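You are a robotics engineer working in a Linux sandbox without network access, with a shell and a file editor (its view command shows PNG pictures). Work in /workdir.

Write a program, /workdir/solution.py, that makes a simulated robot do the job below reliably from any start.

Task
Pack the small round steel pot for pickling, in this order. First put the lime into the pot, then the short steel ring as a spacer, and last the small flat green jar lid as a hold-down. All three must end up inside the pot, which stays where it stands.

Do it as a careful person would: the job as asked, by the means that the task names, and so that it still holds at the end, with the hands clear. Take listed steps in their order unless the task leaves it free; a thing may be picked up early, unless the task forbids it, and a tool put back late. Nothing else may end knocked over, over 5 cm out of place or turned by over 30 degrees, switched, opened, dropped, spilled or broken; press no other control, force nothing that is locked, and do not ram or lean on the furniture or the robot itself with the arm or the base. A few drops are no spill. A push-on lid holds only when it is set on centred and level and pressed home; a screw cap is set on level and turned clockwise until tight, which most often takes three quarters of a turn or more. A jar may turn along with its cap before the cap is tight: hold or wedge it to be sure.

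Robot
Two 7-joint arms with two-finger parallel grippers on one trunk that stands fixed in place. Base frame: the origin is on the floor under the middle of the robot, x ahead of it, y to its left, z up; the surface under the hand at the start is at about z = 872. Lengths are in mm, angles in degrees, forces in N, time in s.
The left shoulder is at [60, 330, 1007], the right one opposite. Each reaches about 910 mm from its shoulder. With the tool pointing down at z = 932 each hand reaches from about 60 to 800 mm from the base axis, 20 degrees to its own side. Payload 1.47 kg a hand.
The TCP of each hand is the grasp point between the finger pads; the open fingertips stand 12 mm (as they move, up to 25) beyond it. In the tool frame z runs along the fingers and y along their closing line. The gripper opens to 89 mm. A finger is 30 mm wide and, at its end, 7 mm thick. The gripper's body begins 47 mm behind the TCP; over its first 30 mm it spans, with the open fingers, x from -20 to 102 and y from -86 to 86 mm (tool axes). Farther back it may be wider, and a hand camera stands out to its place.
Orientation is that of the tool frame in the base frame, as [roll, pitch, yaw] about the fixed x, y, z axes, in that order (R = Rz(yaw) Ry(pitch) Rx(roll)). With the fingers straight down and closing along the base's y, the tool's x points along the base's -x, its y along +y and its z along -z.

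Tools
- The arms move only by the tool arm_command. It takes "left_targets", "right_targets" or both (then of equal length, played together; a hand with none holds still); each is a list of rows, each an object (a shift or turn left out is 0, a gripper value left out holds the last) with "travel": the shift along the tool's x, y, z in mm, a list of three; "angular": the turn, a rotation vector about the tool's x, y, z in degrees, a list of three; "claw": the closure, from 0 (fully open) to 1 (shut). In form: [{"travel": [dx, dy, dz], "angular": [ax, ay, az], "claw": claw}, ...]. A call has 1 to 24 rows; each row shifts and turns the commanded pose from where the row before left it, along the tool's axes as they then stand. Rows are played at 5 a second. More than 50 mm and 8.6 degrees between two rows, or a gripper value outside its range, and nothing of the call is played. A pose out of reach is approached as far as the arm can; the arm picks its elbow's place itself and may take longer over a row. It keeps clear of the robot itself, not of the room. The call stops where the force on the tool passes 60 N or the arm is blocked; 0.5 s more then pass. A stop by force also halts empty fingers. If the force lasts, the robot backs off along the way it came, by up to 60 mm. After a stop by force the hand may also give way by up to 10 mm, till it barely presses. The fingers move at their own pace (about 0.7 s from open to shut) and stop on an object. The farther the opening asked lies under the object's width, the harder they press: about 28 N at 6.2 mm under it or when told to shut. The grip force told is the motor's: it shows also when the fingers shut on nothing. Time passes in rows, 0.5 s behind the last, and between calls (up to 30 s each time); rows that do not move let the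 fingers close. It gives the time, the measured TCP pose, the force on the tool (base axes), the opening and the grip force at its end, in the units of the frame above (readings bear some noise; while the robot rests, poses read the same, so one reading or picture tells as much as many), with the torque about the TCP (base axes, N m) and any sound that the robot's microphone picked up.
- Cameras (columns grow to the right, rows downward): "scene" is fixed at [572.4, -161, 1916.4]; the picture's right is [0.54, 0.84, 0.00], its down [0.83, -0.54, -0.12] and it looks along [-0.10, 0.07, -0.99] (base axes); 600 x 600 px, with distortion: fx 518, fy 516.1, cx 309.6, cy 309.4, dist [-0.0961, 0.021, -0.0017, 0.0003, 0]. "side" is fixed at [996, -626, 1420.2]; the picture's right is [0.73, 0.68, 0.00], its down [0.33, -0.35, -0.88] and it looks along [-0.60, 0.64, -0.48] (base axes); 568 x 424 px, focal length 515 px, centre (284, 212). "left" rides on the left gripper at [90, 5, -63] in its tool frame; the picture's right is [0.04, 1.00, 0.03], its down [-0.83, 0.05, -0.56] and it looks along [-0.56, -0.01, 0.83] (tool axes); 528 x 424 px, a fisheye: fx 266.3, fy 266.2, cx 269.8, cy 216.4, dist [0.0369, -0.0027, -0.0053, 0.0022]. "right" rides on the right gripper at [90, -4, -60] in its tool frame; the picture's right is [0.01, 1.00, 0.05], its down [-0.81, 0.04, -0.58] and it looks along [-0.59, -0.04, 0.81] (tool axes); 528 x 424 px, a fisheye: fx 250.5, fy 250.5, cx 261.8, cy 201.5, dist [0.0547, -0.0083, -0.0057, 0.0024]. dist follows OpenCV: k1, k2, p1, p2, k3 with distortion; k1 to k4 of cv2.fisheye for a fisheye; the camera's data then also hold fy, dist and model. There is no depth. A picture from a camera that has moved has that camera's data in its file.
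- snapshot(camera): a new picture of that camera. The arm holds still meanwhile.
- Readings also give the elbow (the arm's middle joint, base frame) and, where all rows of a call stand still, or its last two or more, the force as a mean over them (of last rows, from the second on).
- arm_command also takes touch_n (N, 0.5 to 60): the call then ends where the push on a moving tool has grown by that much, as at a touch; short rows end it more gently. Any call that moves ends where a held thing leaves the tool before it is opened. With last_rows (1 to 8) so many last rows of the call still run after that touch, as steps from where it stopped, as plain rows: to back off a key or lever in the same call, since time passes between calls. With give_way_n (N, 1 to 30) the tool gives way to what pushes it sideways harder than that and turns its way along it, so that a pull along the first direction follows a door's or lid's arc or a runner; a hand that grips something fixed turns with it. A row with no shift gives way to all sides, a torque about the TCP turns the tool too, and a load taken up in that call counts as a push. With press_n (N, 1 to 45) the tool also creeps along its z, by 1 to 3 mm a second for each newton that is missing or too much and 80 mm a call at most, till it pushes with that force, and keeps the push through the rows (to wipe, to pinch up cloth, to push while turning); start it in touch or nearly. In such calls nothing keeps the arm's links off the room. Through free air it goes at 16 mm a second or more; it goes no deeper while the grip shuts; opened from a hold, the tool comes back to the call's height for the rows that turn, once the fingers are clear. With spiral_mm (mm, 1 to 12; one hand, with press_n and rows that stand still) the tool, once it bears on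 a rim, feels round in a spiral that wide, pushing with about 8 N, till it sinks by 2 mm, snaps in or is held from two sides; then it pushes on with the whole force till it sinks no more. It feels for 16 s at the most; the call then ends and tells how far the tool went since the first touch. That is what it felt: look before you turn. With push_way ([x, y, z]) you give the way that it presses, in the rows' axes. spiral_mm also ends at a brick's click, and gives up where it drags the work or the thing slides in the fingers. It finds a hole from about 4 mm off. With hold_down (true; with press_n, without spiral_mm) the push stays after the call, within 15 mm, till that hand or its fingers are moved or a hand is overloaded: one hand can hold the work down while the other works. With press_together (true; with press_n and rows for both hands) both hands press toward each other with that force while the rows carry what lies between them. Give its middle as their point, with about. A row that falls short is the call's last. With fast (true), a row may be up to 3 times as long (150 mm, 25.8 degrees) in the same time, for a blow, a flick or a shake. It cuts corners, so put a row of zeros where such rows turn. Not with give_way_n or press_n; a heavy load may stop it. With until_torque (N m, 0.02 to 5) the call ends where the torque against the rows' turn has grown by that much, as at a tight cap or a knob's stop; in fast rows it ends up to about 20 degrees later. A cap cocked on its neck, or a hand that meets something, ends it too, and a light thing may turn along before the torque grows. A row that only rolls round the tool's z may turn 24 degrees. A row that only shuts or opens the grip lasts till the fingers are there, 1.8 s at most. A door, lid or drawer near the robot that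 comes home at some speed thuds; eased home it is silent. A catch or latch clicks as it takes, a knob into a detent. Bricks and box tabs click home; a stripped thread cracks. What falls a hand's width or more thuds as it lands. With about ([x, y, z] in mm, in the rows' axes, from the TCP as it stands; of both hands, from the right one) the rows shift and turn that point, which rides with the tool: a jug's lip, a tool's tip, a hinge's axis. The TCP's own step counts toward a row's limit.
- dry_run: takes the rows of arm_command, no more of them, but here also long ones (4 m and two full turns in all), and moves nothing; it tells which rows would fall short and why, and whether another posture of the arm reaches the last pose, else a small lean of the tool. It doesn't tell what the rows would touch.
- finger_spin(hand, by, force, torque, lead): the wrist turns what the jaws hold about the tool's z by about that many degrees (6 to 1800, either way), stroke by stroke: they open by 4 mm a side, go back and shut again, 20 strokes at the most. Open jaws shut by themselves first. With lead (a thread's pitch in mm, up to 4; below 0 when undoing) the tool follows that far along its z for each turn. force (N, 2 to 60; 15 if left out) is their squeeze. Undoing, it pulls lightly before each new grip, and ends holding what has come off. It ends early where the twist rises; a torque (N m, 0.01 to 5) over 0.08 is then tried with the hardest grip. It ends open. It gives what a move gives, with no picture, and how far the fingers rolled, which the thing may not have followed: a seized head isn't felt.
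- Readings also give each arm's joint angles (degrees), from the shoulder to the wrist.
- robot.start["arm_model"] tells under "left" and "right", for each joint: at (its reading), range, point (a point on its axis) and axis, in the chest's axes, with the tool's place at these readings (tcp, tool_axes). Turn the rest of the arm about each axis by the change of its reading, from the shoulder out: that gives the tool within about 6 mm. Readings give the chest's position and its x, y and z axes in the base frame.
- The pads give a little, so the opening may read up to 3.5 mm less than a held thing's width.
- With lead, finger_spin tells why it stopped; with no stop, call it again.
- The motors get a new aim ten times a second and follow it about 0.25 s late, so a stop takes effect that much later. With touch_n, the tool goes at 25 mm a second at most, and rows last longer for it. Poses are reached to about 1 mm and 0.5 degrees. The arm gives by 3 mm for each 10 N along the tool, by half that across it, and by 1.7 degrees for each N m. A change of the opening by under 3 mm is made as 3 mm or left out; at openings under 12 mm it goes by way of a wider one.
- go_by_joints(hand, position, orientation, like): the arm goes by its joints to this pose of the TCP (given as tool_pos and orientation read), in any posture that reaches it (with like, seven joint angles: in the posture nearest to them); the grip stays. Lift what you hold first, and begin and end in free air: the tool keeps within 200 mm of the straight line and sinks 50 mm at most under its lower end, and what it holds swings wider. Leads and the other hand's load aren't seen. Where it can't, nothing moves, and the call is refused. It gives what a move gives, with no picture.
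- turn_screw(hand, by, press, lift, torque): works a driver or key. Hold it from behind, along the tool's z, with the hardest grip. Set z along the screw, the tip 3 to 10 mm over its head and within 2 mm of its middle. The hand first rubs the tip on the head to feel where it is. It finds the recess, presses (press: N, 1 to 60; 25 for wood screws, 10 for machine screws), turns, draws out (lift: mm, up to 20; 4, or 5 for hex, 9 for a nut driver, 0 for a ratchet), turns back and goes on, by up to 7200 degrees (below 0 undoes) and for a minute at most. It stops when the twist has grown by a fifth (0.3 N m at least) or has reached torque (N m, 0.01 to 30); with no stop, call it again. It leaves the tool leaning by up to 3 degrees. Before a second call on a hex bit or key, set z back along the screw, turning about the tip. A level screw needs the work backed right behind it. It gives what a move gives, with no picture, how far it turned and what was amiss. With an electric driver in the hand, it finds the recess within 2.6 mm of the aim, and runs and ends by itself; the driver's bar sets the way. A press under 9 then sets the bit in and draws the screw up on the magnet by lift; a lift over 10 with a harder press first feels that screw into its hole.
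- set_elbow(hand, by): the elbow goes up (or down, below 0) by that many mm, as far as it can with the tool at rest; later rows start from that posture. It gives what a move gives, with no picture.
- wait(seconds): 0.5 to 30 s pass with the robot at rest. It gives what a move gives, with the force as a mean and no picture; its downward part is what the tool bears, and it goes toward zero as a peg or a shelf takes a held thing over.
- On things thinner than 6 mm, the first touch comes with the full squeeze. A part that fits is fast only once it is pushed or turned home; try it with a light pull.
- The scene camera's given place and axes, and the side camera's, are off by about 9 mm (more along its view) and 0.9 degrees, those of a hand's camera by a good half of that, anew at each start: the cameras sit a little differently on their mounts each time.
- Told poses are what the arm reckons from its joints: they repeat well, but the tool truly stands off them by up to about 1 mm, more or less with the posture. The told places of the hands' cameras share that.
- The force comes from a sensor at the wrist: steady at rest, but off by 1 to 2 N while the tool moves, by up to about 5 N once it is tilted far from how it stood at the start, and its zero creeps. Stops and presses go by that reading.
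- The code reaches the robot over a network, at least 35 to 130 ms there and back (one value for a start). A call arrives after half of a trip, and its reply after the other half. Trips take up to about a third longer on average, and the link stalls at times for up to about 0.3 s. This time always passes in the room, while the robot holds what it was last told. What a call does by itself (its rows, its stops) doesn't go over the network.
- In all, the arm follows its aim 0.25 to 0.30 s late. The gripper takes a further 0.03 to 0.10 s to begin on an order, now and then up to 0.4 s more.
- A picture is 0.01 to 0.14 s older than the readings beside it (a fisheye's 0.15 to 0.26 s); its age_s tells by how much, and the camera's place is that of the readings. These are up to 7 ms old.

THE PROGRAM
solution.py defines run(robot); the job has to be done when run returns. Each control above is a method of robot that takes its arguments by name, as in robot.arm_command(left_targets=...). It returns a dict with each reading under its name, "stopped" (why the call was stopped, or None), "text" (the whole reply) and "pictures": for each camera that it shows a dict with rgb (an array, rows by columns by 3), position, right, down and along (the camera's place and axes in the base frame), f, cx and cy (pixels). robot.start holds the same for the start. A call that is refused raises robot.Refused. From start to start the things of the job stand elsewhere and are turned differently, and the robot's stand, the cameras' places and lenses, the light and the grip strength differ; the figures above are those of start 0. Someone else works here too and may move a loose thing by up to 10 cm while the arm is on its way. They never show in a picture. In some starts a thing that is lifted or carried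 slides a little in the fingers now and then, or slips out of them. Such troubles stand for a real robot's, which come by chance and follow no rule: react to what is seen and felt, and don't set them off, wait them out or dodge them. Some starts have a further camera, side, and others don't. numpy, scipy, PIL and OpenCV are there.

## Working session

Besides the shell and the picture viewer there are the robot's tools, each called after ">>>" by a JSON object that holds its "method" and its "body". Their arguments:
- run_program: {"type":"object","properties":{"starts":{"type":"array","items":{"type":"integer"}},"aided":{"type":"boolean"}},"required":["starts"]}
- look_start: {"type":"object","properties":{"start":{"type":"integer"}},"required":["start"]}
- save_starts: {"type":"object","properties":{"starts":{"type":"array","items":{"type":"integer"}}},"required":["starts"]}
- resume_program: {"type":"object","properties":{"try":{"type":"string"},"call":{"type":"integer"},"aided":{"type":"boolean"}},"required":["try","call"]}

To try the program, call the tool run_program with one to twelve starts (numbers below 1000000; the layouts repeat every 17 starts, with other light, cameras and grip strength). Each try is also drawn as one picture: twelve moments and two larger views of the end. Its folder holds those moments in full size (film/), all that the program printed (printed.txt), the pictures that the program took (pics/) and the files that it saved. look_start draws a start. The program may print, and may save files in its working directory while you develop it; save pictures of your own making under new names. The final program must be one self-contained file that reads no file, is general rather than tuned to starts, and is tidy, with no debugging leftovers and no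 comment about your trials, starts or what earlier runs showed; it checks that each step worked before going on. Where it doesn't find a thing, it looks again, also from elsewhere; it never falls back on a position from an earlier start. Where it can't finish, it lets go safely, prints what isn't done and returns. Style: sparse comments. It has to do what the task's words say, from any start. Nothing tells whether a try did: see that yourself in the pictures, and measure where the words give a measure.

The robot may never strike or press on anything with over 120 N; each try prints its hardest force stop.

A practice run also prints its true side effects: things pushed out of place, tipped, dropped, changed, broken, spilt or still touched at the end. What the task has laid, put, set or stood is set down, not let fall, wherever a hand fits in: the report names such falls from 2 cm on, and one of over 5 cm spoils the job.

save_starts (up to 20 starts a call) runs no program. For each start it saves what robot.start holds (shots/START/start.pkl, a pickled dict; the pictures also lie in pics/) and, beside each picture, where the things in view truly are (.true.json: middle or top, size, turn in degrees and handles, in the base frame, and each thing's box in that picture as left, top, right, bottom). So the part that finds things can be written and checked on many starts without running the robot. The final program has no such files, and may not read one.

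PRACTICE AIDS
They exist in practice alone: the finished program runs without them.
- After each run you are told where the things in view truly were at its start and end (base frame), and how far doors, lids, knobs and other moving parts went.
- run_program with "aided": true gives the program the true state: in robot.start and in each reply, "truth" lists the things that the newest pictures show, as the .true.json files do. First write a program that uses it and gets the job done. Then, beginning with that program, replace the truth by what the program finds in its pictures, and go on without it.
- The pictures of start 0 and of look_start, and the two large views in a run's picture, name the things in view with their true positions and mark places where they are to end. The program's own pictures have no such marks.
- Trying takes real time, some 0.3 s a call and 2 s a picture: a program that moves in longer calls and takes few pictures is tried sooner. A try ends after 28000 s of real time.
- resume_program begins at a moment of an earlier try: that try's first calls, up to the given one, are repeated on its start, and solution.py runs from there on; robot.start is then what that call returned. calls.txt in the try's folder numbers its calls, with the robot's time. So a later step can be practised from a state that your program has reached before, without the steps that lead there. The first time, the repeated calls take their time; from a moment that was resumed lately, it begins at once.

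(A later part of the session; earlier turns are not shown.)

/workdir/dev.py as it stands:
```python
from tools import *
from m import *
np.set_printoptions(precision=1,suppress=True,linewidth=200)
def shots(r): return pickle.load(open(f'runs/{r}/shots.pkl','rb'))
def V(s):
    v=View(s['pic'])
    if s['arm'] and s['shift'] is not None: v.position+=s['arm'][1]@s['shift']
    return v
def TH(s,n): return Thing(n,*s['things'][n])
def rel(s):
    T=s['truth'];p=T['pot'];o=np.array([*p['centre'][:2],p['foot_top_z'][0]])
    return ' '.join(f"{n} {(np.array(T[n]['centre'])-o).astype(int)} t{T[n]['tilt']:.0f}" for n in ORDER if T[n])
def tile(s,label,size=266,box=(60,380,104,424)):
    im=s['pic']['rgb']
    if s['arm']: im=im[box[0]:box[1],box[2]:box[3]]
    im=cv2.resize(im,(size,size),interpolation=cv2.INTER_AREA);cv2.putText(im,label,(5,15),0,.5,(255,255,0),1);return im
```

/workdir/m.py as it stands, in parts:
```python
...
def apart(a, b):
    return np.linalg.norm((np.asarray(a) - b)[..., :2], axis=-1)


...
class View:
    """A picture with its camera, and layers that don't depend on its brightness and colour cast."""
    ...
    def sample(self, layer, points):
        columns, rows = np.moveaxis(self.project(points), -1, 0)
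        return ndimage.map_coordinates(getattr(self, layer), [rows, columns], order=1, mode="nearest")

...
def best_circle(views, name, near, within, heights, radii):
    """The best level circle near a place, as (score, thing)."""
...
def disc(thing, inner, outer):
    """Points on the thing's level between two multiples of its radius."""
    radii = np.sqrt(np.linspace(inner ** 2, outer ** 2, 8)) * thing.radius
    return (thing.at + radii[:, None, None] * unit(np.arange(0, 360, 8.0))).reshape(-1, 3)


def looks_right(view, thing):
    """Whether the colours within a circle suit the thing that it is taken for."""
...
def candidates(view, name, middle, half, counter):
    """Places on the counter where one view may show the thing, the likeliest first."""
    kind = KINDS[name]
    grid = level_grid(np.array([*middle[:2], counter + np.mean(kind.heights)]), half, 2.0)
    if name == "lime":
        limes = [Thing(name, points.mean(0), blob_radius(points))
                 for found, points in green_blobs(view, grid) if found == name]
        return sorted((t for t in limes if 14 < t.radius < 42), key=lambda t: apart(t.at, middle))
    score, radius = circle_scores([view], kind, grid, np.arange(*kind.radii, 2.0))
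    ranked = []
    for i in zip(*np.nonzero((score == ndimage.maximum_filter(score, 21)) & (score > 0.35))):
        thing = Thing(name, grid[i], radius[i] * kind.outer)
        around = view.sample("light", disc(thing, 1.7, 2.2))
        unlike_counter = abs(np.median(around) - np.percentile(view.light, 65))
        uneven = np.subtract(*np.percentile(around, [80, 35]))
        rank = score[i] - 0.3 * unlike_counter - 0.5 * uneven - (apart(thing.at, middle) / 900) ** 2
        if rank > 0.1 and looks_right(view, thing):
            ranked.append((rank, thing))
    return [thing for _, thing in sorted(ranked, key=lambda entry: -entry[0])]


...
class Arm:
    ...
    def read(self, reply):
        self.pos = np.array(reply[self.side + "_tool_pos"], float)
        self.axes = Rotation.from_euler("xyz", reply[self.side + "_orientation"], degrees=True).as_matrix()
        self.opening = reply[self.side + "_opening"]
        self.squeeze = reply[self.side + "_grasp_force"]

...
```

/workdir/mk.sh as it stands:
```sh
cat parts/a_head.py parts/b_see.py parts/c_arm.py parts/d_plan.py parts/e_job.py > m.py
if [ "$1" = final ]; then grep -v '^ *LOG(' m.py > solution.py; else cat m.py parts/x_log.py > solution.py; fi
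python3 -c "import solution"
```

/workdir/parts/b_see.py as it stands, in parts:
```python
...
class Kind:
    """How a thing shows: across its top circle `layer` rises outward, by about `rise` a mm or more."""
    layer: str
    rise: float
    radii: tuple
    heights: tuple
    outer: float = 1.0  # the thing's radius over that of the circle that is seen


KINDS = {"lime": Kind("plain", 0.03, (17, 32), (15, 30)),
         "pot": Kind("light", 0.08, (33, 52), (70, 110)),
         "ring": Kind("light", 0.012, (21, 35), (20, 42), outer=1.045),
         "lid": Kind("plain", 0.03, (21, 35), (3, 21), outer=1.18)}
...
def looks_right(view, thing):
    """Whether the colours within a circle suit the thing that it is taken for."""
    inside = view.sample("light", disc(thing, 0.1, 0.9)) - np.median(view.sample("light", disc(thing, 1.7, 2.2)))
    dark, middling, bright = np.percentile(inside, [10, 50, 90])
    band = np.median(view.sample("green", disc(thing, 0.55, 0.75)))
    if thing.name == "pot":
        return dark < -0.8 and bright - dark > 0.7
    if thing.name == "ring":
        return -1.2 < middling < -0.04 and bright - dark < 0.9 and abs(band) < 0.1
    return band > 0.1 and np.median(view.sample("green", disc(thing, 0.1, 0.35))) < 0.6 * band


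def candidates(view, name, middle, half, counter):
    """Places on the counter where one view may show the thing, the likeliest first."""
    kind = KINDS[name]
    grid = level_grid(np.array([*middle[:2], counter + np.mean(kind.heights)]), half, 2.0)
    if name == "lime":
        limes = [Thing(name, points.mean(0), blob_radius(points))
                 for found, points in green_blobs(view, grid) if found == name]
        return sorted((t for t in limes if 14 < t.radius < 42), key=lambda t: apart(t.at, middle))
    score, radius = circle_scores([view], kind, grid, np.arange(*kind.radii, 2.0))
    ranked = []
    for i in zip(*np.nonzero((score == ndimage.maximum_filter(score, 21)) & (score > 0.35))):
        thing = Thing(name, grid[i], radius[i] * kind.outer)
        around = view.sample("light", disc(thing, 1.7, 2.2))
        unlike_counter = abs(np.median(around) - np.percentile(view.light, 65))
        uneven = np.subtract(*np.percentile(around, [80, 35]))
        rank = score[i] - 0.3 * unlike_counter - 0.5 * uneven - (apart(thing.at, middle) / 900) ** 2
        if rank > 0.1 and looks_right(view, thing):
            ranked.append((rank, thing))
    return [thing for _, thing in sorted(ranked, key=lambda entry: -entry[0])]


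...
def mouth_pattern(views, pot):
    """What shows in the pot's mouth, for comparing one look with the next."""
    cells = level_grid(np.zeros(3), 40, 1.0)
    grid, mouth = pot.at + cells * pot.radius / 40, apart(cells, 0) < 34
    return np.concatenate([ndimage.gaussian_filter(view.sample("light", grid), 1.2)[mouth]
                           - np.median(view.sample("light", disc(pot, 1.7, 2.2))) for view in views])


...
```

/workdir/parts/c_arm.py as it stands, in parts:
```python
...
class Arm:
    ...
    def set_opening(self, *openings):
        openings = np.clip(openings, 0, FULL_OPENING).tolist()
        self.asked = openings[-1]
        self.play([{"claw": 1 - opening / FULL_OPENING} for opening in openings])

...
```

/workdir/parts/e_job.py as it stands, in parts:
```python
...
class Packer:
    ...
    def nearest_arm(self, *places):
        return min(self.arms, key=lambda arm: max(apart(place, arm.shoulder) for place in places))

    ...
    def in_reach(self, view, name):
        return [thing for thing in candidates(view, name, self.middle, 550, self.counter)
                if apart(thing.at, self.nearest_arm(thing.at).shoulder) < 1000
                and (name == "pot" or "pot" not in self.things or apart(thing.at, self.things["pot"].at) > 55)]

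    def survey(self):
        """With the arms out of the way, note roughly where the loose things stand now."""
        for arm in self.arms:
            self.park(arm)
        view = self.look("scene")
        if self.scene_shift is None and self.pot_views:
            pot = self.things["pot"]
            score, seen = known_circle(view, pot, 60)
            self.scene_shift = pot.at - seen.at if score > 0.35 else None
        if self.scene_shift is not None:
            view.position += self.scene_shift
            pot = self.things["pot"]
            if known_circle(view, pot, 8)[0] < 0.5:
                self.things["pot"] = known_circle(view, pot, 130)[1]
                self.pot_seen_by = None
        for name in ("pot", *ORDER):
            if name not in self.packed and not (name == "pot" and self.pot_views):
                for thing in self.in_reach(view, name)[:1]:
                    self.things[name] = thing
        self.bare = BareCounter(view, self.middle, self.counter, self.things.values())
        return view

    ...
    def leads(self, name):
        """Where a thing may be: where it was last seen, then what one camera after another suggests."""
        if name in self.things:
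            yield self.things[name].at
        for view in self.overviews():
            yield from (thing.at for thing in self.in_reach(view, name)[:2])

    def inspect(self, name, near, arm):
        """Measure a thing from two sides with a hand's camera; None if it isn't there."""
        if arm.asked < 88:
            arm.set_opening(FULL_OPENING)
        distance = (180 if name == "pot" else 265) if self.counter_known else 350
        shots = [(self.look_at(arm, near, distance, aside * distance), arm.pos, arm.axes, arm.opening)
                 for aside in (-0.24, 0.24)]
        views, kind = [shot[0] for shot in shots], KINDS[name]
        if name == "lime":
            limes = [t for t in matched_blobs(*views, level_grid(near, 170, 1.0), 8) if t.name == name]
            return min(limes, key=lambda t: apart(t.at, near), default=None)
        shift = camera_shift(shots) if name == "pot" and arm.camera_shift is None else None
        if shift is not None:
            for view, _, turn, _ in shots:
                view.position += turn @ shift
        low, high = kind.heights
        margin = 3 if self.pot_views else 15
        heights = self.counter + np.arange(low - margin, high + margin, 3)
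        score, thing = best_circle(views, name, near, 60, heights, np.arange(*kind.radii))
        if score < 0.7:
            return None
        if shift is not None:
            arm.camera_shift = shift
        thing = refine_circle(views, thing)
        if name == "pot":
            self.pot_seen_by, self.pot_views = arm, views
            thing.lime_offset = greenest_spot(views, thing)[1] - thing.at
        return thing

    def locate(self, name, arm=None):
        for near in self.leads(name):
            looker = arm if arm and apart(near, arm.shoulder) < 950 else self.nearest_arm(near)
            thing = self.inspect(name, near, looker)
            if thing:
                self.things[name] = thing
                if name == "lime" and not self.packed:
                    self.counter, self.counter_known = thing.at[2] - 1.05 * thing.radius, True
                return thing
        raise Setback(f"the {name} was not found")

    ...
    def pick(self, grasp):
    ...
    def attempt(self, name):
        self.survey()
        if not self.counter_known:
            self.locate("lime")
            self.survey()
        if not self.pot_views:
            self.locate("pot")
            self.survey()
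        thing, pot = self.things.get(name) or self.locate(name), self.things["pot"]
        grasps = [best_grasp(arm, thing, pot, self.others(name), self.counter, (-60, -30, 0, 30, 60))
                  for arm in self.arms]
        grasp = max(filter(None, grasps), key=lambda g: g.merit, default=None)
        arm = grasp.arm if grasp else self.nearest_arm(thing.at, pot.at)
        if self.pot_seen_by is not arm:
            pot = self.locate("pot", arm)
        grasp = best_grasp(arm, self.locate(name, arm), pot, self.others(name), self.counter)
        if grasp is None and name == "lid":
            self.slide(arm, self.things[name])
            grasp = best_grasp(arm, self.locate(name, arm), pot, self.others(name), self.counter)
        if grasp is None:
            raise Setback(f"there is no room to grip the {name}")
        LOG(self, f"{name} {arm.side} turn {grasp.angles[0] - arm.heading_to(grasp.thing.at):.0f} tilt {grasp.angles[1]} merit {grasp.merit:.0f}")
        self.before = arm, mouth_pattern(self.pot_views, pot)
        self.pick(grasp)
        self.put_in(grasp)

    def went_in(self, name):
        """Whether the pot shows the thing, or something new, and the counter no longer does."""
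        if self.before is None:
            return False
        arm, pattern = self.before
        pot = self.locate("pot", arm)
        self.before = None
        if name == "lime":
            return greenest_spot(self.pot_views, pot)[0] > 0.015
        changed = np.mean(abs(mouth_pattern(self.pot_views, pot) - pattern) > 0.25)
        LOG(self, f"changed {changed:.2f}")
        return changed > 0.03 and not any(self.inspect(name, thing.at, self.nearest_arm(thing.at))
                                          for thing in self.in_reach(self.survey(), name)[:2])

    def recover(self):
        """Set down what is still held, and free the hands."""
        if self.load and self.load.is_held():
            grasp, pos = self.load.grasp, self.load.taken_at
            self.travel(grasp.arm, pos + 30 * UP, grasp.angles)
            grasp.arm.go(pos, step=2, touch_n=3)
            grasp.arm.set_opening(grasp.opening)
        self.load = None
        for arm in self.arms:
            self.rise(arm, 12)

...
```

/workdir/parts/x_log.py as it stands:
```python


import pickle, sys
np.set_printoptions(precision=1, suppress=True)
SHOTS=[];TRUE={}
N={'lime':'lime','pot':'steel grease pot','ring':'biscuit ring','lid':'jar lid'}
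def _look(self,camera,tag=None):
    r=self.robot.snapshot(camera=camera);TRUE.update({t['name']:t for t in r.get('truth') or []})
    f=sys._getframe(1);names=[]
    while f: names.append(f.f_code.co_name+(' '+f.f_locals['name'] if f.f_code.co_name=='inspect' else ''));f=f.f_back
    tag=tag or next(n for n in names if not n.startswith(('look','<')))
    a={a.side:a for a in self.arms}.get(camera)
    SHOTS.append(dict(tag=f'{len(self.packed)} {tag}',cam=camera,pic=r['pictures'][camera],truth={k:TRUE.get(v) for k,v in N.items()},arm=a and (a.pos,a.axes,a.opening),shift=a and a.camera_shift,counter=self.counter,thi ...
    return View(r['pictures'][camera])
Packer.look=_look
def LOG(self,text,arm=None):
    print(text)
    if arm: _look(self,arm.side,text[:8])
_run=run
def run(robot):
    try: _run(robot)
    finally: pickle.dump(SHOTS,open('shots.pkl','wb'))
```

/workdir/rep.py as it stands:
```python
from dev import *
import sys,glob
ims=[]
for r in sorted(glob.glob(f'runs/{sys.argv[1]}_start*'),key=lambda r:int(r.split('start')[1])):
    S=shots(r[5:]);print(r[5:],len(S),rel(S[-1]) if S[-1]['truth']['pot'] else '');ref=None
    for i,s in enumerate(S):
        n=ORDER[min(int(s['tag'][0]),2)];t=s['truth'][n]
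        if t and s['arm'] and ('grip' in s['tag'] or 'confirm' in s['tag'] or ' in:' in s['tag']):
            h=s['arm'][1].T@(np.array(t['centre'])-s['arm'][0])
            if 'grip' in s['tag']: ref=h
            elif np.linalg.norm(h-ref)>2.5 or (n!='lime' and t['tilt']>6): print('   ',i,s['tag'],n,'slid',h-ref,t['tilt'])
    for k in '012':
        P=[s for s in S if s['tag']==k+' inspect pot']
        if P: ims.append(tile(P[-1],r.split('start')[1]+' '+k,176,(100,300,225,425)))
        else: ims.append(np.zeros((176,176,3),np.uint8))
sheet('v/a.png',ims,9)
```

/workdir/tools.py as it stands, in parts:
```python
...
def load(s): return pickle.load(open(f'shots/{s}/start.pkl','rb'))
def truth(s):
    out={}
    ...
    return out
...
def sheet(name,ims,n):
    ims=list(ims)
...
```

>>> {"method": "run_program", "body": {"starts": [1,2,9,14,16,11], "aided": true}}

```text
start 1: the program ran to its end; ended at 320 s after 154 calls; force stops 0; side effects: none; picture: runs/016_start1/film.png
truly, at the start (base frame, mm): lime middle [468.0, -15.0, 892.0], turned 165.0 degrees; steel grease pot middle [711.0, -115.0, 914.0], turned 161.0 degrees; biscuit ring middle [422.0, 127.0, 887.0], turned -173.0 degrees; jar lid middle [819.0, -118.0, 877.0], turned 90.0 degrees; soap pump middle [551.0, 383.0, 1030.0], slid to -0.0 (shut 0.0, open 15.0); hand soap dispenser middle [547.0, 393.0, 937.0], turned 43.0 degrees
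truly, at the end (base frame, mm): lime middle [718.0, -107.0, 896.0], turned -179.0 degrees; steel grease pot middle [711.0, -115.0, 914.0], turned 161.0 degrees; biscuit ring middle [422.0, 127.0, 887.0], turned -173.0 degrees; jar lid middle [819.0, -118.0, 877.0], turned 90.0 degrees; soap pump middle [551.0, 383.0, 1030.0], slid to -0.0 (shut 0.0, open 15.0); hand soap dispenser middle [547.0, 393.0, 937.0], turned 43.0 degrees
truly, parts that move: soap pump slides from 0 (shut) to 15 (open) mm: -0 at the start, -0 to -0 on the way, -0 at the end; dishwasher program dial turns from 0 (shut) to 240 (open) degrees: 0 at the start, 0 to 0 on the way, 0 at the end; disposal button slides from 0 (shut) to 5 (open) mm: -0 at the start, -0 to -0 on the way, -0 at the end; dishwasher door turns from 0 (shut) to 88 (open) degrees: -0 at the start, -0 to -0 on the way, -0 at the end
lime right turn -40 tilt 2.5 merit 17
grip 46.4 9.2
lime in: width 46.4 squeeze 9.1 short 1.8 aside [0. 0.] lime [-39. -39.] tip 7.2 None
ring right turn 0 tilt 2.5 merit 20
Setback: stopped in row 9 (right hand): the force on the tool changed by as much as was asked; the commanded pose now lies on the row's line, as far along as the tool got
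changed 0.01
ring right turn 0 tilt 2.5 merit 20
Setback: stopped in row 9 (right hand): the force on the tool changed by as much as was asked; the commanded pose now lies on the row's line, as far along as the tool got
changed 0.01
ring right turn 0 tilt 2.5 merit 20
Setback: stopped in row 9 (right hand): the force on the tool changed by as much as was asked; the commanded pose now lies on the row's line, as far along as the tool got
changed 0.01
ring right turn 0 tilt 2.5 merit 20
Setback: stopped in row 9 (right hand): the force on the tool changed by as much as was asked; the commanded pose now lies on the row's line, as far along as the tool got
changed 0.01
ring right turn 0 tilt 2.5 merit 20
Setback: stopped in row 9 (right hand): the force on the tool changed by as much as was asked; the commanded pose now lies on the row's line, as far along as the tool got
changed 0.01
ring right turn 0 tilt 2.5 merit 20
Setback: stopped in row 9 (right hand): the force on the tool changed by as much as was asked; the commanded pose now lies on the row's line, as far along as the tool got
changed 0.01
Not in the pot: ring, lid

start 2: the program ran to its end; ended at 442 s after 205 calls; force stops 0; side effects: none; picture: runs/016_start2/film.png
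truly, at the start (base frame, mm): lime middle [791.0, 84.0, 1005.0], turned -147.0 degrees; steel grease pot middle [595.0, 110.0, 1030.0], turned -92.0 degrees; biscuit ring middle [478.0, 224.0, 999.0], turned 112.0 degrees; jar lid middle [914.0, 148.0, 989.0], turned 78.0 degrees
truly, at the end (base frame, mm): lime middle [591.0, 106.0, 1010.0], turned -121.0 degrees; steel grease pot middle [595.0, 110.0, 1030.0], turned -92.0 degrees; biscuit ring middle [591.0, 102.0, 1028.0], turned 102.0 degrees; jar lid middle [914.0, 148.0, 989.0], turned 78.0 degrees; soap pump middle [523.0, 742.0, 1160.0], slid to -0.0 (shut 0.0, open 17.0)
truly, parts that move: soap pump slides from 0 (shut) to 17 (open) mm: -0 at the start, -0 to -0 on the way, -0 at the end; disposal button slides from 0 (shut) to 5 (open) mm: -0 at the start, -0 to -0 on the way, -0 at the end; tap lever turns from 0 (shut) to 48 (open) degrees: -0 at the start, -0 to -0 on the way, -0 at the end; tap temperature dial turns from 0 (shut) to 80 (open) degrees: 0 at the start, 0 to 0 on the way, 0 at the end; kitchen tap spout turns from -75 (shut) to 12 (open) degrees: 0 at the start, 0 to 0 on the way, 0 at the end
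lime left turn -30 tilt 26.0 merit 4
grip 52.4 9.5
lime in: width 52.4 squeeze 9.3 short -0.7 aside [ 5. -2.] lime [-44. -44.] tip 20.8 None
ring left turn 0 tilt 0.0 merit 22
grip 8.2 20.9
ring in: width 8.2 squeeze 20.8 short 1.2 aside [-3. -8.] lime [-2. -2.] tip 37.5 None
changed 0.43
Setback: there is no room to grip the ring
Setback: there is no room to grip the ring
Setback: there is no room to grip the ring
Setback: there is no room to grip the ring
Setback: there is no room to grip the ring
Not in the pot: ring, lid

start 9: the program ran to its end; ended at 238 s after 132 calls; force stops 0; side effects: soap bottle was pushed out of place; picture: runs/016_start9/film.png
truly, at the start (base frame, mm): lime middle [455.0, -315.0, 992.0], turned -138.0 degrees; steel grease pot middle [799.0, -66.0, 1016.0], turned 71.0 degrees; biscuit ring middle [685.0, -18.0, 985.0], turned 178.0 degrees; jar lid middle [936.0, -243.0, 975.0], turned 92.0 degrees; soap pump middle [632.0, 232.0, 1146.0], slid to -0.0 (shut 0.0, open 17.0); hand soap dispenser middle [620.0, 235.0, 1041.0], turned 97.0 degrees
truly, at the end (base frame, mm): lime middle [797.0, -79.0, 997.0], turned 174.0 degrees; steel grease pot middle [798.0, -64.0, 1016.0], turned 70.0 degrees; biscuit ring middle [797.0, -64.0, 1009.0], turned -178.0 degrees; jar lid middle [800.0, -42.0, 1015.0], turned 102.0 degrees; waffle maker plug middle [454.0, 555.0, 1060.0], turned 94.0 degrees
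truly, parts that move: soap pump slides from 0 (shut) to 17 (open) mm: -0 at the start, -0 to -0 on the way, -0 at the end; dishwasher start button slides from 0 (shut) to 2 (open) mm: -0 at the start, -0 to -0 on the way, -0 at the end; dishwasher program dial turns from 0 (shut) to 240 (open) degrees: 0 at the start, 0 to 0 on the way, 0 at the end; waffle maker lid turns from 0 (shut) to 100 (open) degrees: -0 at the start, -0 to -0 on the way, -0 at the end; cutlery cabinet upper drawer slides from 0 (shut) to 482 (open) mm: 0 at the start, 0 to 0 on the way, 0 at the end; salad spinner basket turns from 0 (shut) to 360 (open) degrees: -0 at the start, -0 to -0 on the way, -0 at the end; salad spinner crank turns from 0 (shut) to 360 (open) degrees: -0 at the start, -0 to -0 on the way, -0 at the end; disposal button slides from 0 (shut) to 5 (open) mm: -0 at the start, -0 to -0 on the way, -0 at the end
lime right turn 40 tilt 33.5 merit 8
grip 49.9 10.1
lime in: width 49.3 squeeze 9.3 short -0.4 aside [10.  4.] lime [-44. -44.] tip 34.2 touch
ring right turn 0 tilt 33.5 merit 15
grip 8.8 23.2
ring in: width 8.8 squeeze 22.8 short -2.0 aside [ 7. -8.] lime [-1. -9.] tip 30.9 None
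changed 0.54
lid right turn 0 tilt 51.5 merit 2
touch -0.6
grip 68.4 16.9
held lid 0.98 [-1. -1.  3.]
lid in: width 67.5 squeeze 16.0 short -0.3 aside [0. 0.] lime [1. 9.] tip 0.8 None
changed 0.41

start 14: the program ran to its end; ended at 265 s after 144 calls; force stops 0; side effects: none; picture: runs/016_start14/film.png
truly, at the start (base frame, mm): lime middle [695.0, -489.0, 1006.0], turned 137.0 degrees; steel grease pot middle [798.0, -335.0, 1031.0], turned 16.0 degrees; biscuit ring middle [859.0, -221.0, 1000.0], turned -172.0 degrees; jar lid middle [931.0, -300.0, 989.0], turned 90.0 degrees; soap pump middle [644.0, 324.0, 1159.0], slid to -0.0 (shut 0.0, open 17.0); dishwasher program dial middle [422.0, -94.0, 864.0], turned to 0.0 degrees (shut 0.0, open 240.0)
truly, at the end (base frame, mm): lime middle [809.0, -321.0, 1013.0], turned 149.0 degrees; steel grease pot middle [798.0, -334.0, 1031.0], turned 17.0 degrees; biscuit ring middle [805.0, -323.0, 1044.0], turned -163.0 degrees; jar lid middle [797.0, -348.0, 1062.0], turned 82.0 degrees; soap pump middle [644.0, 324.0, 1159.0], slid to -0.0 (shut 0.0, open 17.0); hand soap dispenser middle [632.0, 322.0, 1056.0], turned 119.0 degrees
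truly, parts that move: soap pump slides from 0 (shut) to 17 (open) mm: -0 at the start, -0 to -0 on the way, -0 at the end; dishwasher program dial turns from 0 (shut) to 240 (open) degrees: 0 at the start, 0 to 0 on the way, 0 at the end; disposal button slides from 0 (shut) to 5 (open) mm: -0 at the start, -0 to -0 on the way, -0 at the end
lime right turn 50 tilt 25.5 merit 10
grip 52.4 10.1
lime in: width 52.4 squeeze 9.5 short -0.7 aside [4. 0.] lime [-44. -44.] tip 18.2 None
ring right turn -50 tilt 41.5 merit 5
grip 7.2 28.1
ring in: width 7.2 squeeze 27.3 short -0.7 aside [7. 8.] lime [ 6. 10.] tip 31.4 None
changed 0.42
slide [-33.  64.   0.] [-134.4  134.4    0. ]
touch 0.5
lid right turn 0 tilt 25.5 merit 11
touch 1.9
grip 67.6 17.9
held lid 0.99 [-1.   0.   1.5]
lid in: width 67.6 squeeze 17.2 short -0.8 aside [0. 0.] lime [ 7. 11.] tip 1.3 None
changed 0.69

start 16: the program ran to its end; ended at 285 s after 152 calls; force stops 0; side effects: none; picture: runs/016_start16/film.png
truly, at the start (base frame, mm): lime middle [528.0, -226.0, 978.0], turned -158.0 degrees; steel grease pot middle [732.0, -30.0, 1002.0], turned 88.0 degrees; biscuit ring middle [759.0, 83.0, 972.0], turned 113.0 degrees; jar lid middle [890.0, -34.0, 962.0], turned 89.0 degrees; soap pump middle [547.0, 491.0, 1129.0], slid to -0.0 (shut 0.0, open 17.0); dishwasher program dial middle [373.0, 134.0, 838.0], turned to 0.0 degrees (shut 0.0, open 240.0); hand soap dispenser middle [536.0, 496.0, 1027.0], turned 84.0 degrees
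truly, at the end (base frame, mm): lime middle [726.0, -36.0, 982.0], turned -175.0 degrees; steel grease pot middle [733.0, -30.0, 1002.0], turned 88.0 degrees; biscuit ring middle [731.0, -43.0, 1006.0], turned 99.0 degrees; jar lid middle [739.0, -46.0, 1026.0], turned 105.0 degrees; soap pump middle [547.0, 491.0, 1129.0], slid to -0.0 (shut 0.0, open 17.0); hand soap dispenser middle [536.0, 496.0, 1027.0], turned 84.0 degrees
truly, parts that move: soap pump slides from 0 (shut) to 17 (open) mm: -0 at the start, -0 to -0 on the way, -0 at the end; dishwasher program dial turns from 0 (shut) to 240 (open) degrees: 0 at the start, 0 to 0 on the way, 0 at the end; disposal button slides from 0 (shut) to 5 (open) mm: -0 at the start, -0 to -0 on the way, -0 at the end
lime right turn 10 tilt 21.5 merit 11
grip 48.9 10.1
lime in: width 48.9 squeeze 10.5 short -0.1 aside [6. 4.] lime [-43. -43.] tip 34.6 None
ring left turn 0 tilt 27.0 merit 15
grip 9.2 23.0
ring in: width 9.2 squeeze 22.8 short -0.6 aside [ -2. -10.] lime [-6. -3.] tip 33.0 None
changed 0.32
slide [44.6 57.5  0. ] [ -82.5 -142.9    0. ]
touch -0.4
lid right turn -10 tilt 21.5 merit 11
touch 2.1
grip 66.7 17.0
held lid 0.98 [1. 1. 3.]
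lid in: width 66.7 squeeze 17.5 short 0.5 aside [0. 0.] lime [-3. -9.] tip -0.1 None
changed 0.59

start 11: the program ran to its end; ended at 235 s after 128 calls; force stops 0; side effects: none; picture: runs/016_start11/film.png
truly, at the start (base frame, mm): lime middle [555.0, 47.0, 875.0], turned 83.0 degrees; steel grease pot middle [579.0, -61.0, 897.0], turned -90.0 degrees; biscuit ring middle [418.0, 113.0, 870.0], turned 47.0 degrees; jar lid middle [847.0, 0.0, 861.0], turned 88.0 degrees; dishwasher program dial middle [397.0, 191.0, 752.0], turned to 0.0 degrees (shut 0.0, open 240.0)
truly, at the end (base frame, mm): lime middle [580.0, -70.0, 879.0], turned 4.0 degrees; steel grease pot middle [578.0, -61.0, 897.0], turned -90.0 degrees; biscuit ring middle [580.0, -70.0, 880.0], turned 33.0 degrees; jar lid middle [573.0, -43.0, 901.0], turned 78.0 degrees; soap pump middle [634.0, 554.0, 1009.0], slid to -0.0 (shut 0.0, open 15.0)
truly, parts that move: dishwasher program dial turns from 0 (shut) to 240 (open) degrees: 0 at the start, 0 to 0 on the way, 0 at the end; soap pump slides from 0 (shut) to 15 (open) mm: -0 at the start, -0 to -0 on the way, -0 at the end; disposal button slides from 0 (shut) to 5 (open) mm: -0 at the start, -0 to -0 on the way, -0 at the end; dishwasher door turns from 0 (shut) to 88 (open) degrees: -0 at the start, -0 to -0 on the way, -0 at the end; tap temperature dial turns from 0 (shut) to 80 (open) degrees: 0 at the start, 0 to 0 on the way, 0 at the end; kitchen tap spout turns from -75 (shut) to 12 (open) degrees: 0 at the start, 0 to 0 on the way, 0 at the end; tap lever turns from 0 (shut) to 48 (open) degrees: -0 at the start, -0 to -0 on the way, -0 at the end
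lime right turn 70 tilt 0.0 merit 17
grip 45.6 9.6
lime in: width 45.6 squeeze 9.8 short 2.1 aside [0. 0.] lime [-38. -38.] tip 7.6 None
ring right turn 0 tilt 0.0 merit 23
grip 8.4 27.7
ring in: width 8.4 squeeze 28.0 short 8.3 aside [ 3. -8.] lime [ 1. -5.] tip 31.3 touch
changed 0.40
lid right turn 0 tilt 38.0 merit 6
touch -0.5
grip 58.8 17.3
held lid 0.94 [0.  0.  4.5]
lid in: width 58.8 squeeze 16.7 short -0.2 aside [0. 0.] lime [ 1. -8.] tip 0.6 None
changed 0.65
```

```bash
cd /workdir && python3 rep.py 016; cp v/a.png v/b.png; python3 - <<'E'
from dev import *
ims=[]
S=shots('016_start1')
for i,s in enumerate(S[:21]):
    if s['tag'] in('1 hover','1 inspect ring'): print(i,s['tag'],s['things']['ring'],s['truth']['ring']['centre'],s['truth']['ring']['foot_top_z'],s['counter']);ims.append(tile(s,f'1:{i}',320))
for r in (2,9):
    S=shots(f'016_start{r}');print(r,[(i,s['tag'][2:],s['cam'][0]) for i,s in enumerate(S)][22:42])
    for i,s in enumerate(S):
        if i>22 and s['tag']=='1 survey': ims+=[tile(S[j],f'{r}:{j}',320,(0,424,52,476)) for j in (i,i+1,i+2)];print(S[i+1]['arm'] and S[i+1]['arm'][0]);break
sheet('v/a.png',ims,5)
E
```

```text
016_start1 51 lime [ 7  8 24] t11 ring [-289  242   15] t0 lid [108  -3   5] t0
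016_start2 82 lime [-4 -4 27] t18 ring [-4 -8 45] t9 lid [319  38   6] t0
016_start9 39 lime [ -1 -15  28] t52 ring [-1  0 40] t56 lid [ 2 22 46] t56
016_start11 39 lime [ 2 -9 23] t11 ring [ 2 -9 24] t14 lid [-5 18 45] t40
016_start14 42 lime [11 13 29] t73 ring [ 7 11 60] t7 lid [ -1 -14  78] t7
016_start16 46 lime [-7 -6 26] t71 ring [ -2 -13  50] t16 lid [  6 -16  70] t16
16 1 inspect ring (array([428., 122., 898.]), np.float64(26.125)) [422.0, 127.0, 887.0] [872.0, 901.0] 867.0382872822042
17 1 inspect ring (array([428., 122., 898.]), np.float64(26.125)) [422.0, 127.0, 887.0] [872.0, 901.0] 867.0382872822042
18 1 hover (array([421.3, 123.9, 876.6]), np.float64(26.00311665218956)) [422.0, 127.0, 887.0] [872.0, 901.0] 867.0382872822042
2 [(22, 'inspect ring', 'l'), (23, 'hover', 'l'), (24, 'grip 8.2', 'l'), (25, 'put_in', 'l'), (26, 'ring in:', 'l'), (27, 'inspect pot', 'l'), (28, 'inspect pot', 'l'), (29, 'survey', 's'), (30, 'inspect ring', 'r'), (31, 'inspect ring', 'r'), (32, 'inspect ring', 'r'), (33, 'inspect ring', 'r'), (34, 'survey', 's'), (35, 'inspect ring', 'l'), (36, 'inspect ring', 'l'), (37, 'survey', 's'), (38, 'inspect ring', 'l'), (39, 'inspect ring', 'l'), (40, 'inspect ring', 'r'), (41, 'inspect ring', 'r')]
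[ 547.7 -241.2 1181.4]
9 [(22, 'inspect pot', 'r'), (23, 'inspect pot', 'r'), (24, 'survey', 's'), (25, 'inspect ring', 'l'), (26, 'inspect ring', 'l'), (27, 'inspect ring', 'l'), (28, 'inspect ring', 'l'), (29, 'survey', 's'), (30, 'inspect lid', 'r'), (31, 'inspect lid', 'r'), (32, 'hover', 'r'), (33, 'grip 68.', 'r'), (34, 'put_in', 'r'), (35, 'lid in: ', 'r'), (36, 'inspect pot', 'r'), (37, 'inspect pot', 'r'), (38, 'survey', 's')]
[ 587.4  130.  1167.3]
```

View /workdir/v/a.png

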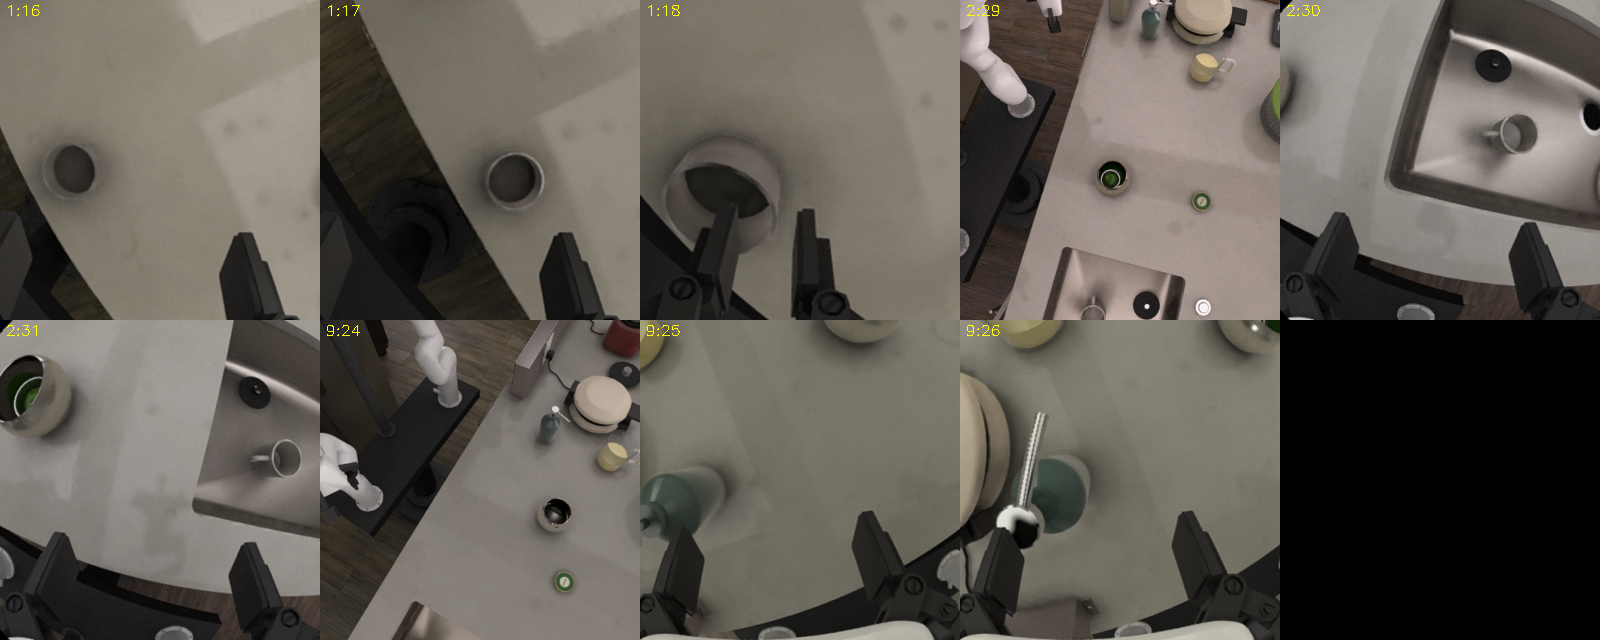

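```bash
cd /workdir && cat > t6.py <<'E'
from dev import *
import glob
for r in sorted(glob.glob('runs/01[56]_start*')):
    S=shots(r[5:]);P=[(i,s) for i,s in enumerate(S) if 'inspect ring' in s['tag']]
    for k,((i,a),(_,b)) in enumerate(zip(P[:6:2],P[1:6:2])):
        if k and r[5:] not in('016_start2','016_start9'): continue
        t=b['truth']['ring'];z0=b['truth']['pot']['foot_top_z'][0];vs=[V(a),V(b)]
        near=a['arm'][0]+a['arm'][1]@[90-.57*265,-.24*265,.82*265-62]
        o=[best_circle(vs,'ring',near,60 if k else 20,[z0+h],np.arange(21,35)) for h in range(0,43,3)]
        th=max(o[6:],key=lambda x:x[0])[1]
        print(r[5:],i,f"c{a['counter']-z0:.0f} top{t['foot_top_z'][1]-z0:.0f}",' '.join(f'{100*x[0]:.0f}' for x in o),[bool(looks_right(v,th)) for v in vs])
E
python3 t6.py
cat > t2.py <<'E'
from dev import *
import glob,m
src=open('m.py').read().replace("return [thing for _, thing in sorted(ranked, key=lambda entry: -entry[0])]","return sorted(ranked, key=lambda entry: -entry[0])").replace("ranked.append((rank, thing))","ranked.append((rank, thing,score[i],unlike_counter,uneven))")
exec(src)
N={'pot':'steel grease pot','ring':'biscuit ring','lid':'jar lid'}
D=[(load(s)['pictures']['scene'],{n:truth(s)[N[n]] for n in N}) for s in range(60)]
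for r in sorted(glob.glob('runs/01[45]_start*')):
    s=shots(r[5:])[0];D.append((s['pic'],s['truth']))
R={(n,k):[] for n in N for k in (1,0)}
for pic,T in D:
    v=View(pic);z0=T['pot']['foot_top_z'][0]
    for n in N:
        for rank,t,sc,un,ue in candidates(v,n,np.array([600,0,0.]),550,z0):
            if min(apart(t.at,[60,330,0]),apart(t.at,[60,-330,0]))>1000: continue
            inner=disc(t,.1,.9);outer=disc(t,1.7,2.2)
            col=[np.median(v.sample(l,inner))-np.median(v.sample(l,outer)) for l in('green','yellow')]
            R[n,int(apart(t.at,T[n]['centre'])<45)].append([rank,sc,un,ue,sc-.3*un-.5*ue,*col,t.radius/100])
np.set_printoptions(precision=2)
for k,v in R.items():
    print(k,len(v),'/',len(D))
    if v: print(np.percentile(v,[0,5,50,95,100],axis=0))
E
python3 t2.py
```

```text
015_start0 18 c-1 top29 81 83 91 97 97 95 91 91 95 96 97 96 94 82 72 [True, True]
015_start1 16 c-4 top29 82 91 97 98 97 96 93 92 96 98 97 94 71 71 72 [True, True]
015_start12 16 c-3 top28 66 72 76 77 82 87 86 93 99 99 99 95 88 71 62 [True, True]
015_start14 16 c-1 top32 69 76 80 82 82 84 85 87 89 95 98 99 99 93 79 [True, True]
015_start16 18 c-1 top32 75 82 84 87 90 89 85 87 93 97 97 97 96 91 74 [True, True]
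015_start2 21 c2 top32 65 71 75 77 76 77 75 76 86 98 99 99 95 84 57 [True, True]
015_start3 20 c-4 top28 69 69 69 73 76 77 85 95 99 100 99 98 85 67 63 [True, True]
015_start9 16 c1 top32 66 71 80 90 93 93 92 90 92 98 99 99 98 92 68 [True, True]
016_start1 16 c-5 top29 85 94 98 98 98 96 94 92 96 98 97 95 81 71 73 [True, True]
016_start11 16 c1 top28 63 62 65 68 67 68 72 85 95 98 99 99 82 63 57 [True, True]
016_start14 16 c-2 top32 66 74 80 82 81 85 85 86 90 97 98 99 98 92 80 [True, True]
016_start16 18 c-2 top32 74 80 86 90 92 90 87 88 95 98 98 98 96 87 77 [True, True]
016_start2 21 c1 top32 67 73 76 78 78 78 75 74 87 99 100 100 95 88 58 [True, True]
016_start2 30 c1 top66 50 49 47 44 43 43 44 44 44 42 43 41 42 42 42 [True, True]
016_start2 32 c1 top66 70 71 70 69 65 65 65 65 67 68 69 69 69 70 71 [True, True]
016_start9 16 c1 top32 64 69 79 88 93 93 92 91 92 98 99 99 99 91 71 [True, True]
016_start9 25 c1 top78 46 44 42 42 42 43 44 45 44 42 40 41 40 38 38 [False, True]
016_start9 27 c1 top78 45 45 44 44 43 42 46 53 53 53 52 52 51 52 52 [False, True]
('pot', 1) 72 / 72
[[ 0.27  0.55  0.    0.03  0.44 -0.05 -0.04  0.37]
 [ 0.42  0.56  0.01  0.04  0.47 -0.04 -0.02  0.39]
 [ 0.64  0.72  0.06  0.1   0.66 -0.01  0.04  0.41]
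 [ 0.8   0.89  0.12  0.2   0.81  0.02  0.08  0.47]
 [ 0.82  0.9   0.17  0.3   0.83  0.03  0.12  0.51]]
('pot', 0) 92 / 72
[[ 0.1   0.35  0.    0.01  0.22 -0.12 -0.18  0.33]
 [ 0.11  0.35  0.    0.02  0.26 -0.05 -0.12  0.33]
 [ 0.3   0.45  0.05  0.12  0.38  0.01 -0.01  0.33]
 [ 0.58  0.93  0.23  0.38  0.74  0.18  0.15  0.39]
 [ 0.71  0.95  0.33  0.57  0.81  0.43  0.39  0.45]]
('ring', 1) 77 / 72
[[ 0.13  0.42  0.    0.04  0.15 -0.02 -0.03  0.22]
 [ 0.27  0.44  0.02  0.04  0.33 -0.01 -0.02  0.24]
 [ 0.84  0.98  0.09  0.1   0.9  -0.    0.    0.26]
 [ 0.92  0.99  0.26  0.27  0.95  0.    0.02  0.32]
 [ 0.92  0.99  0.31  0.38  0.95  0.01  0.02  0.32]]
('ring', 0) 875 / 72
[[ 0.1   0.35  0.    0.    0.16 -0.19 -0.15  0.22]
 [ 0.12  0.39  0.01  0.04  0.28 -0.04 -0.06  0.22]
 [ 0.27  0.58  0.09  0.17  0.44 -0.01  0.03  0.24]
 [ 0.56  0.92  0.39  0.5   0.73  0.03  0.13  0.34]
 [ 0.73  0.99  1.59  0.93  0.95  0.11  0.31  0.34]]
('lid', 1) 72 / 72
[[ 0.35  0.45  0.    0.02  0.39  0.08 -0.03  0.29]
 [ 0.46  0.62  0.    0.02  0.56  0.09 -0.01  0.29]
 [ 0.67  0.82  0.05  0.05  0.77  0.15  0.04  0.29]
 [ 0.81  0.9   0.15  0.1   0.87  0.22  0.08  0.34]
 [ 0.86  0.92  0.21  0.12  0.9   0.27  0.12  0.34]]
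('lid', 0) 0 / 72
```

```bash
cd /workdir && python3 - <<'E'
p='parts/b_see.py';s=open(p).read()
s=s.replace('''    outer: float = 1.0  # the thing's radius over that of the circle that is seen
''','''    outer: float = 1.0  # the thing's radius over that of the circle that is seen
    faintest: float = 0.4  # the least circle score from afar
''')
s=s.replace("(33, 52), (70, 110))","(33, 52), (62, 120))").replace("(21, 35), (20, 42), outer=1.045)","(21, 35), (24, 40), outer=1.045, faintest=0.8)")
s=s.replace("& (score > 0.35))","& (score > kind.faintest))")
open(p,'w').write(s)
p='parts/e_job.py';s=open(p).read()
s=s.replace('''        low, high = kind.heights
        margin = 3 if self.pot_views else 15
        heights = self.counter + np.arange(low - margin, high + margin, 3)
''','''        heights = self.counter + np.arange(*kind.heights, 3)
''').replace("        if score < 0.7:\n","        if score < 0.8:\n").replace('else 265) if self.counter_known else 350','else 300) if self.counter_known else 380').replace("thing.at[2] - 1.05 * thing.radius","thing.at[2] - thing.radius")
s=s.replace('''        return changed > 0.03 and not any(self.inspect(name, thing.at, self.nearest_arm(thing.at))
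                                          for thing in self.in_reach(self.survey(), name)[:2])
''','''        return changed > 0.1
''').replace('"""Whether the pot shows the thing, or something new, and the counter no longer does."""','"""Whether the pot now shows the lime or, for the other things, something new."""')
s=s.replace('''            grasp.arm.set_opening(grasp.opening)
        self.load = None''','''            grasp.arm.set_opening(grasp.opening)
            self.before = None
        self.load = None''')
s=s.replace('''        self.before = arm, mouth_pattern(self.pot_views, pot)
        self.pick(grasp)
''','''        self.pick(grasp)
        self.before = arm, mouth_pattern(self.pot_views, pot)
''')
open(p,'w').write(s)
E
sh mk.sh; sed -i "s/t.radius\/100\])/np.median(v.sample('light',inner))-np.median(v.sample('light',outer))])/; s/^N=.*/N={'pot':'steel grease pot','ring':'biscuit ring'}/; s/    for n in N:/    for n in ['ring']:/" t2.py; python3 t2.py
```

```text
('pot', 1) 0 / 72
('pot', 0) 0 / 72
('ring', 1) 72 / 72
[[ 0.53  0.94  0.01  0.04  0.67 -0.02 -0.03 -0.79]
 [ 0.7   0.96  0.02  0.04  0.81 -0.01 -0.02 -0.79]
 [ 0.86  0.98  0.09  0.09  0.9  -0.    0.   -0.67]
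 [ 0.92  0.99  0.22  0.22  0.95  0.    0.02 -0.44]
 [ 0.92  0.99  0.35  0.32  0.95  0.01  0.03 -0.34]]
('ring', 0) 65 / 72
[[ 0.1   0.8   0.    0.01  0.22 -0.19 -0.08 -1.16]
 [ 0.13  0.81  0.01  0.02  0.38 -0.05 -0.05 -1.06]
 [ 0.53  0.95  0.14  0.27  0.74 -0.02  0.03 -0.56]
 [ 0.7   0.98  0.41  0.89  0.92  0.02  0.11 -0.2 ]
 [ 0.75  0.98  1.59  0.94  0.95  0.02  0.28 -0.1 ]]
```

```bash
cd /workdir && python3 - <<'E'
p='parts/b_see.py';s=open(p).read()
s=s.replace("faintest=0.8)","faintest=0.85)").replace("-1.2 < middling < -0.04","-1.2 < middling < -0.12")
open(p,'w').write(s)
p='parts/e_job.py';s=open(p).read()
s=s.replace('''                for thing in self.in_reach(view, name)[:1]:
                    self.things[name] = thing
''','''                last = self.things.get(name)
                seen = [t for t in self.in_reach(view, name) if last is None or apart(t.at, last.at) < 150]
                if seen:
                    self.things[name] = seen[0]
''')
s=s.replace('''        for near in self.leads(name):
            looker''','''        tried = []
        for near in self.leads(name):
            if any(apart(near, place) < 30 for place in tried):
                continue
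            tried.append(near)
            looker''')
open(p,'w').write(s)
p='parts/x_log.py';s=open(p).read()
s=s.replace("    print(text)\n","    print(len(SHOTS),text,file=open('log.txt','a'))\n")
open(p,'w').write(s)
E
sh mk.sh
```

```text
(no output)
```

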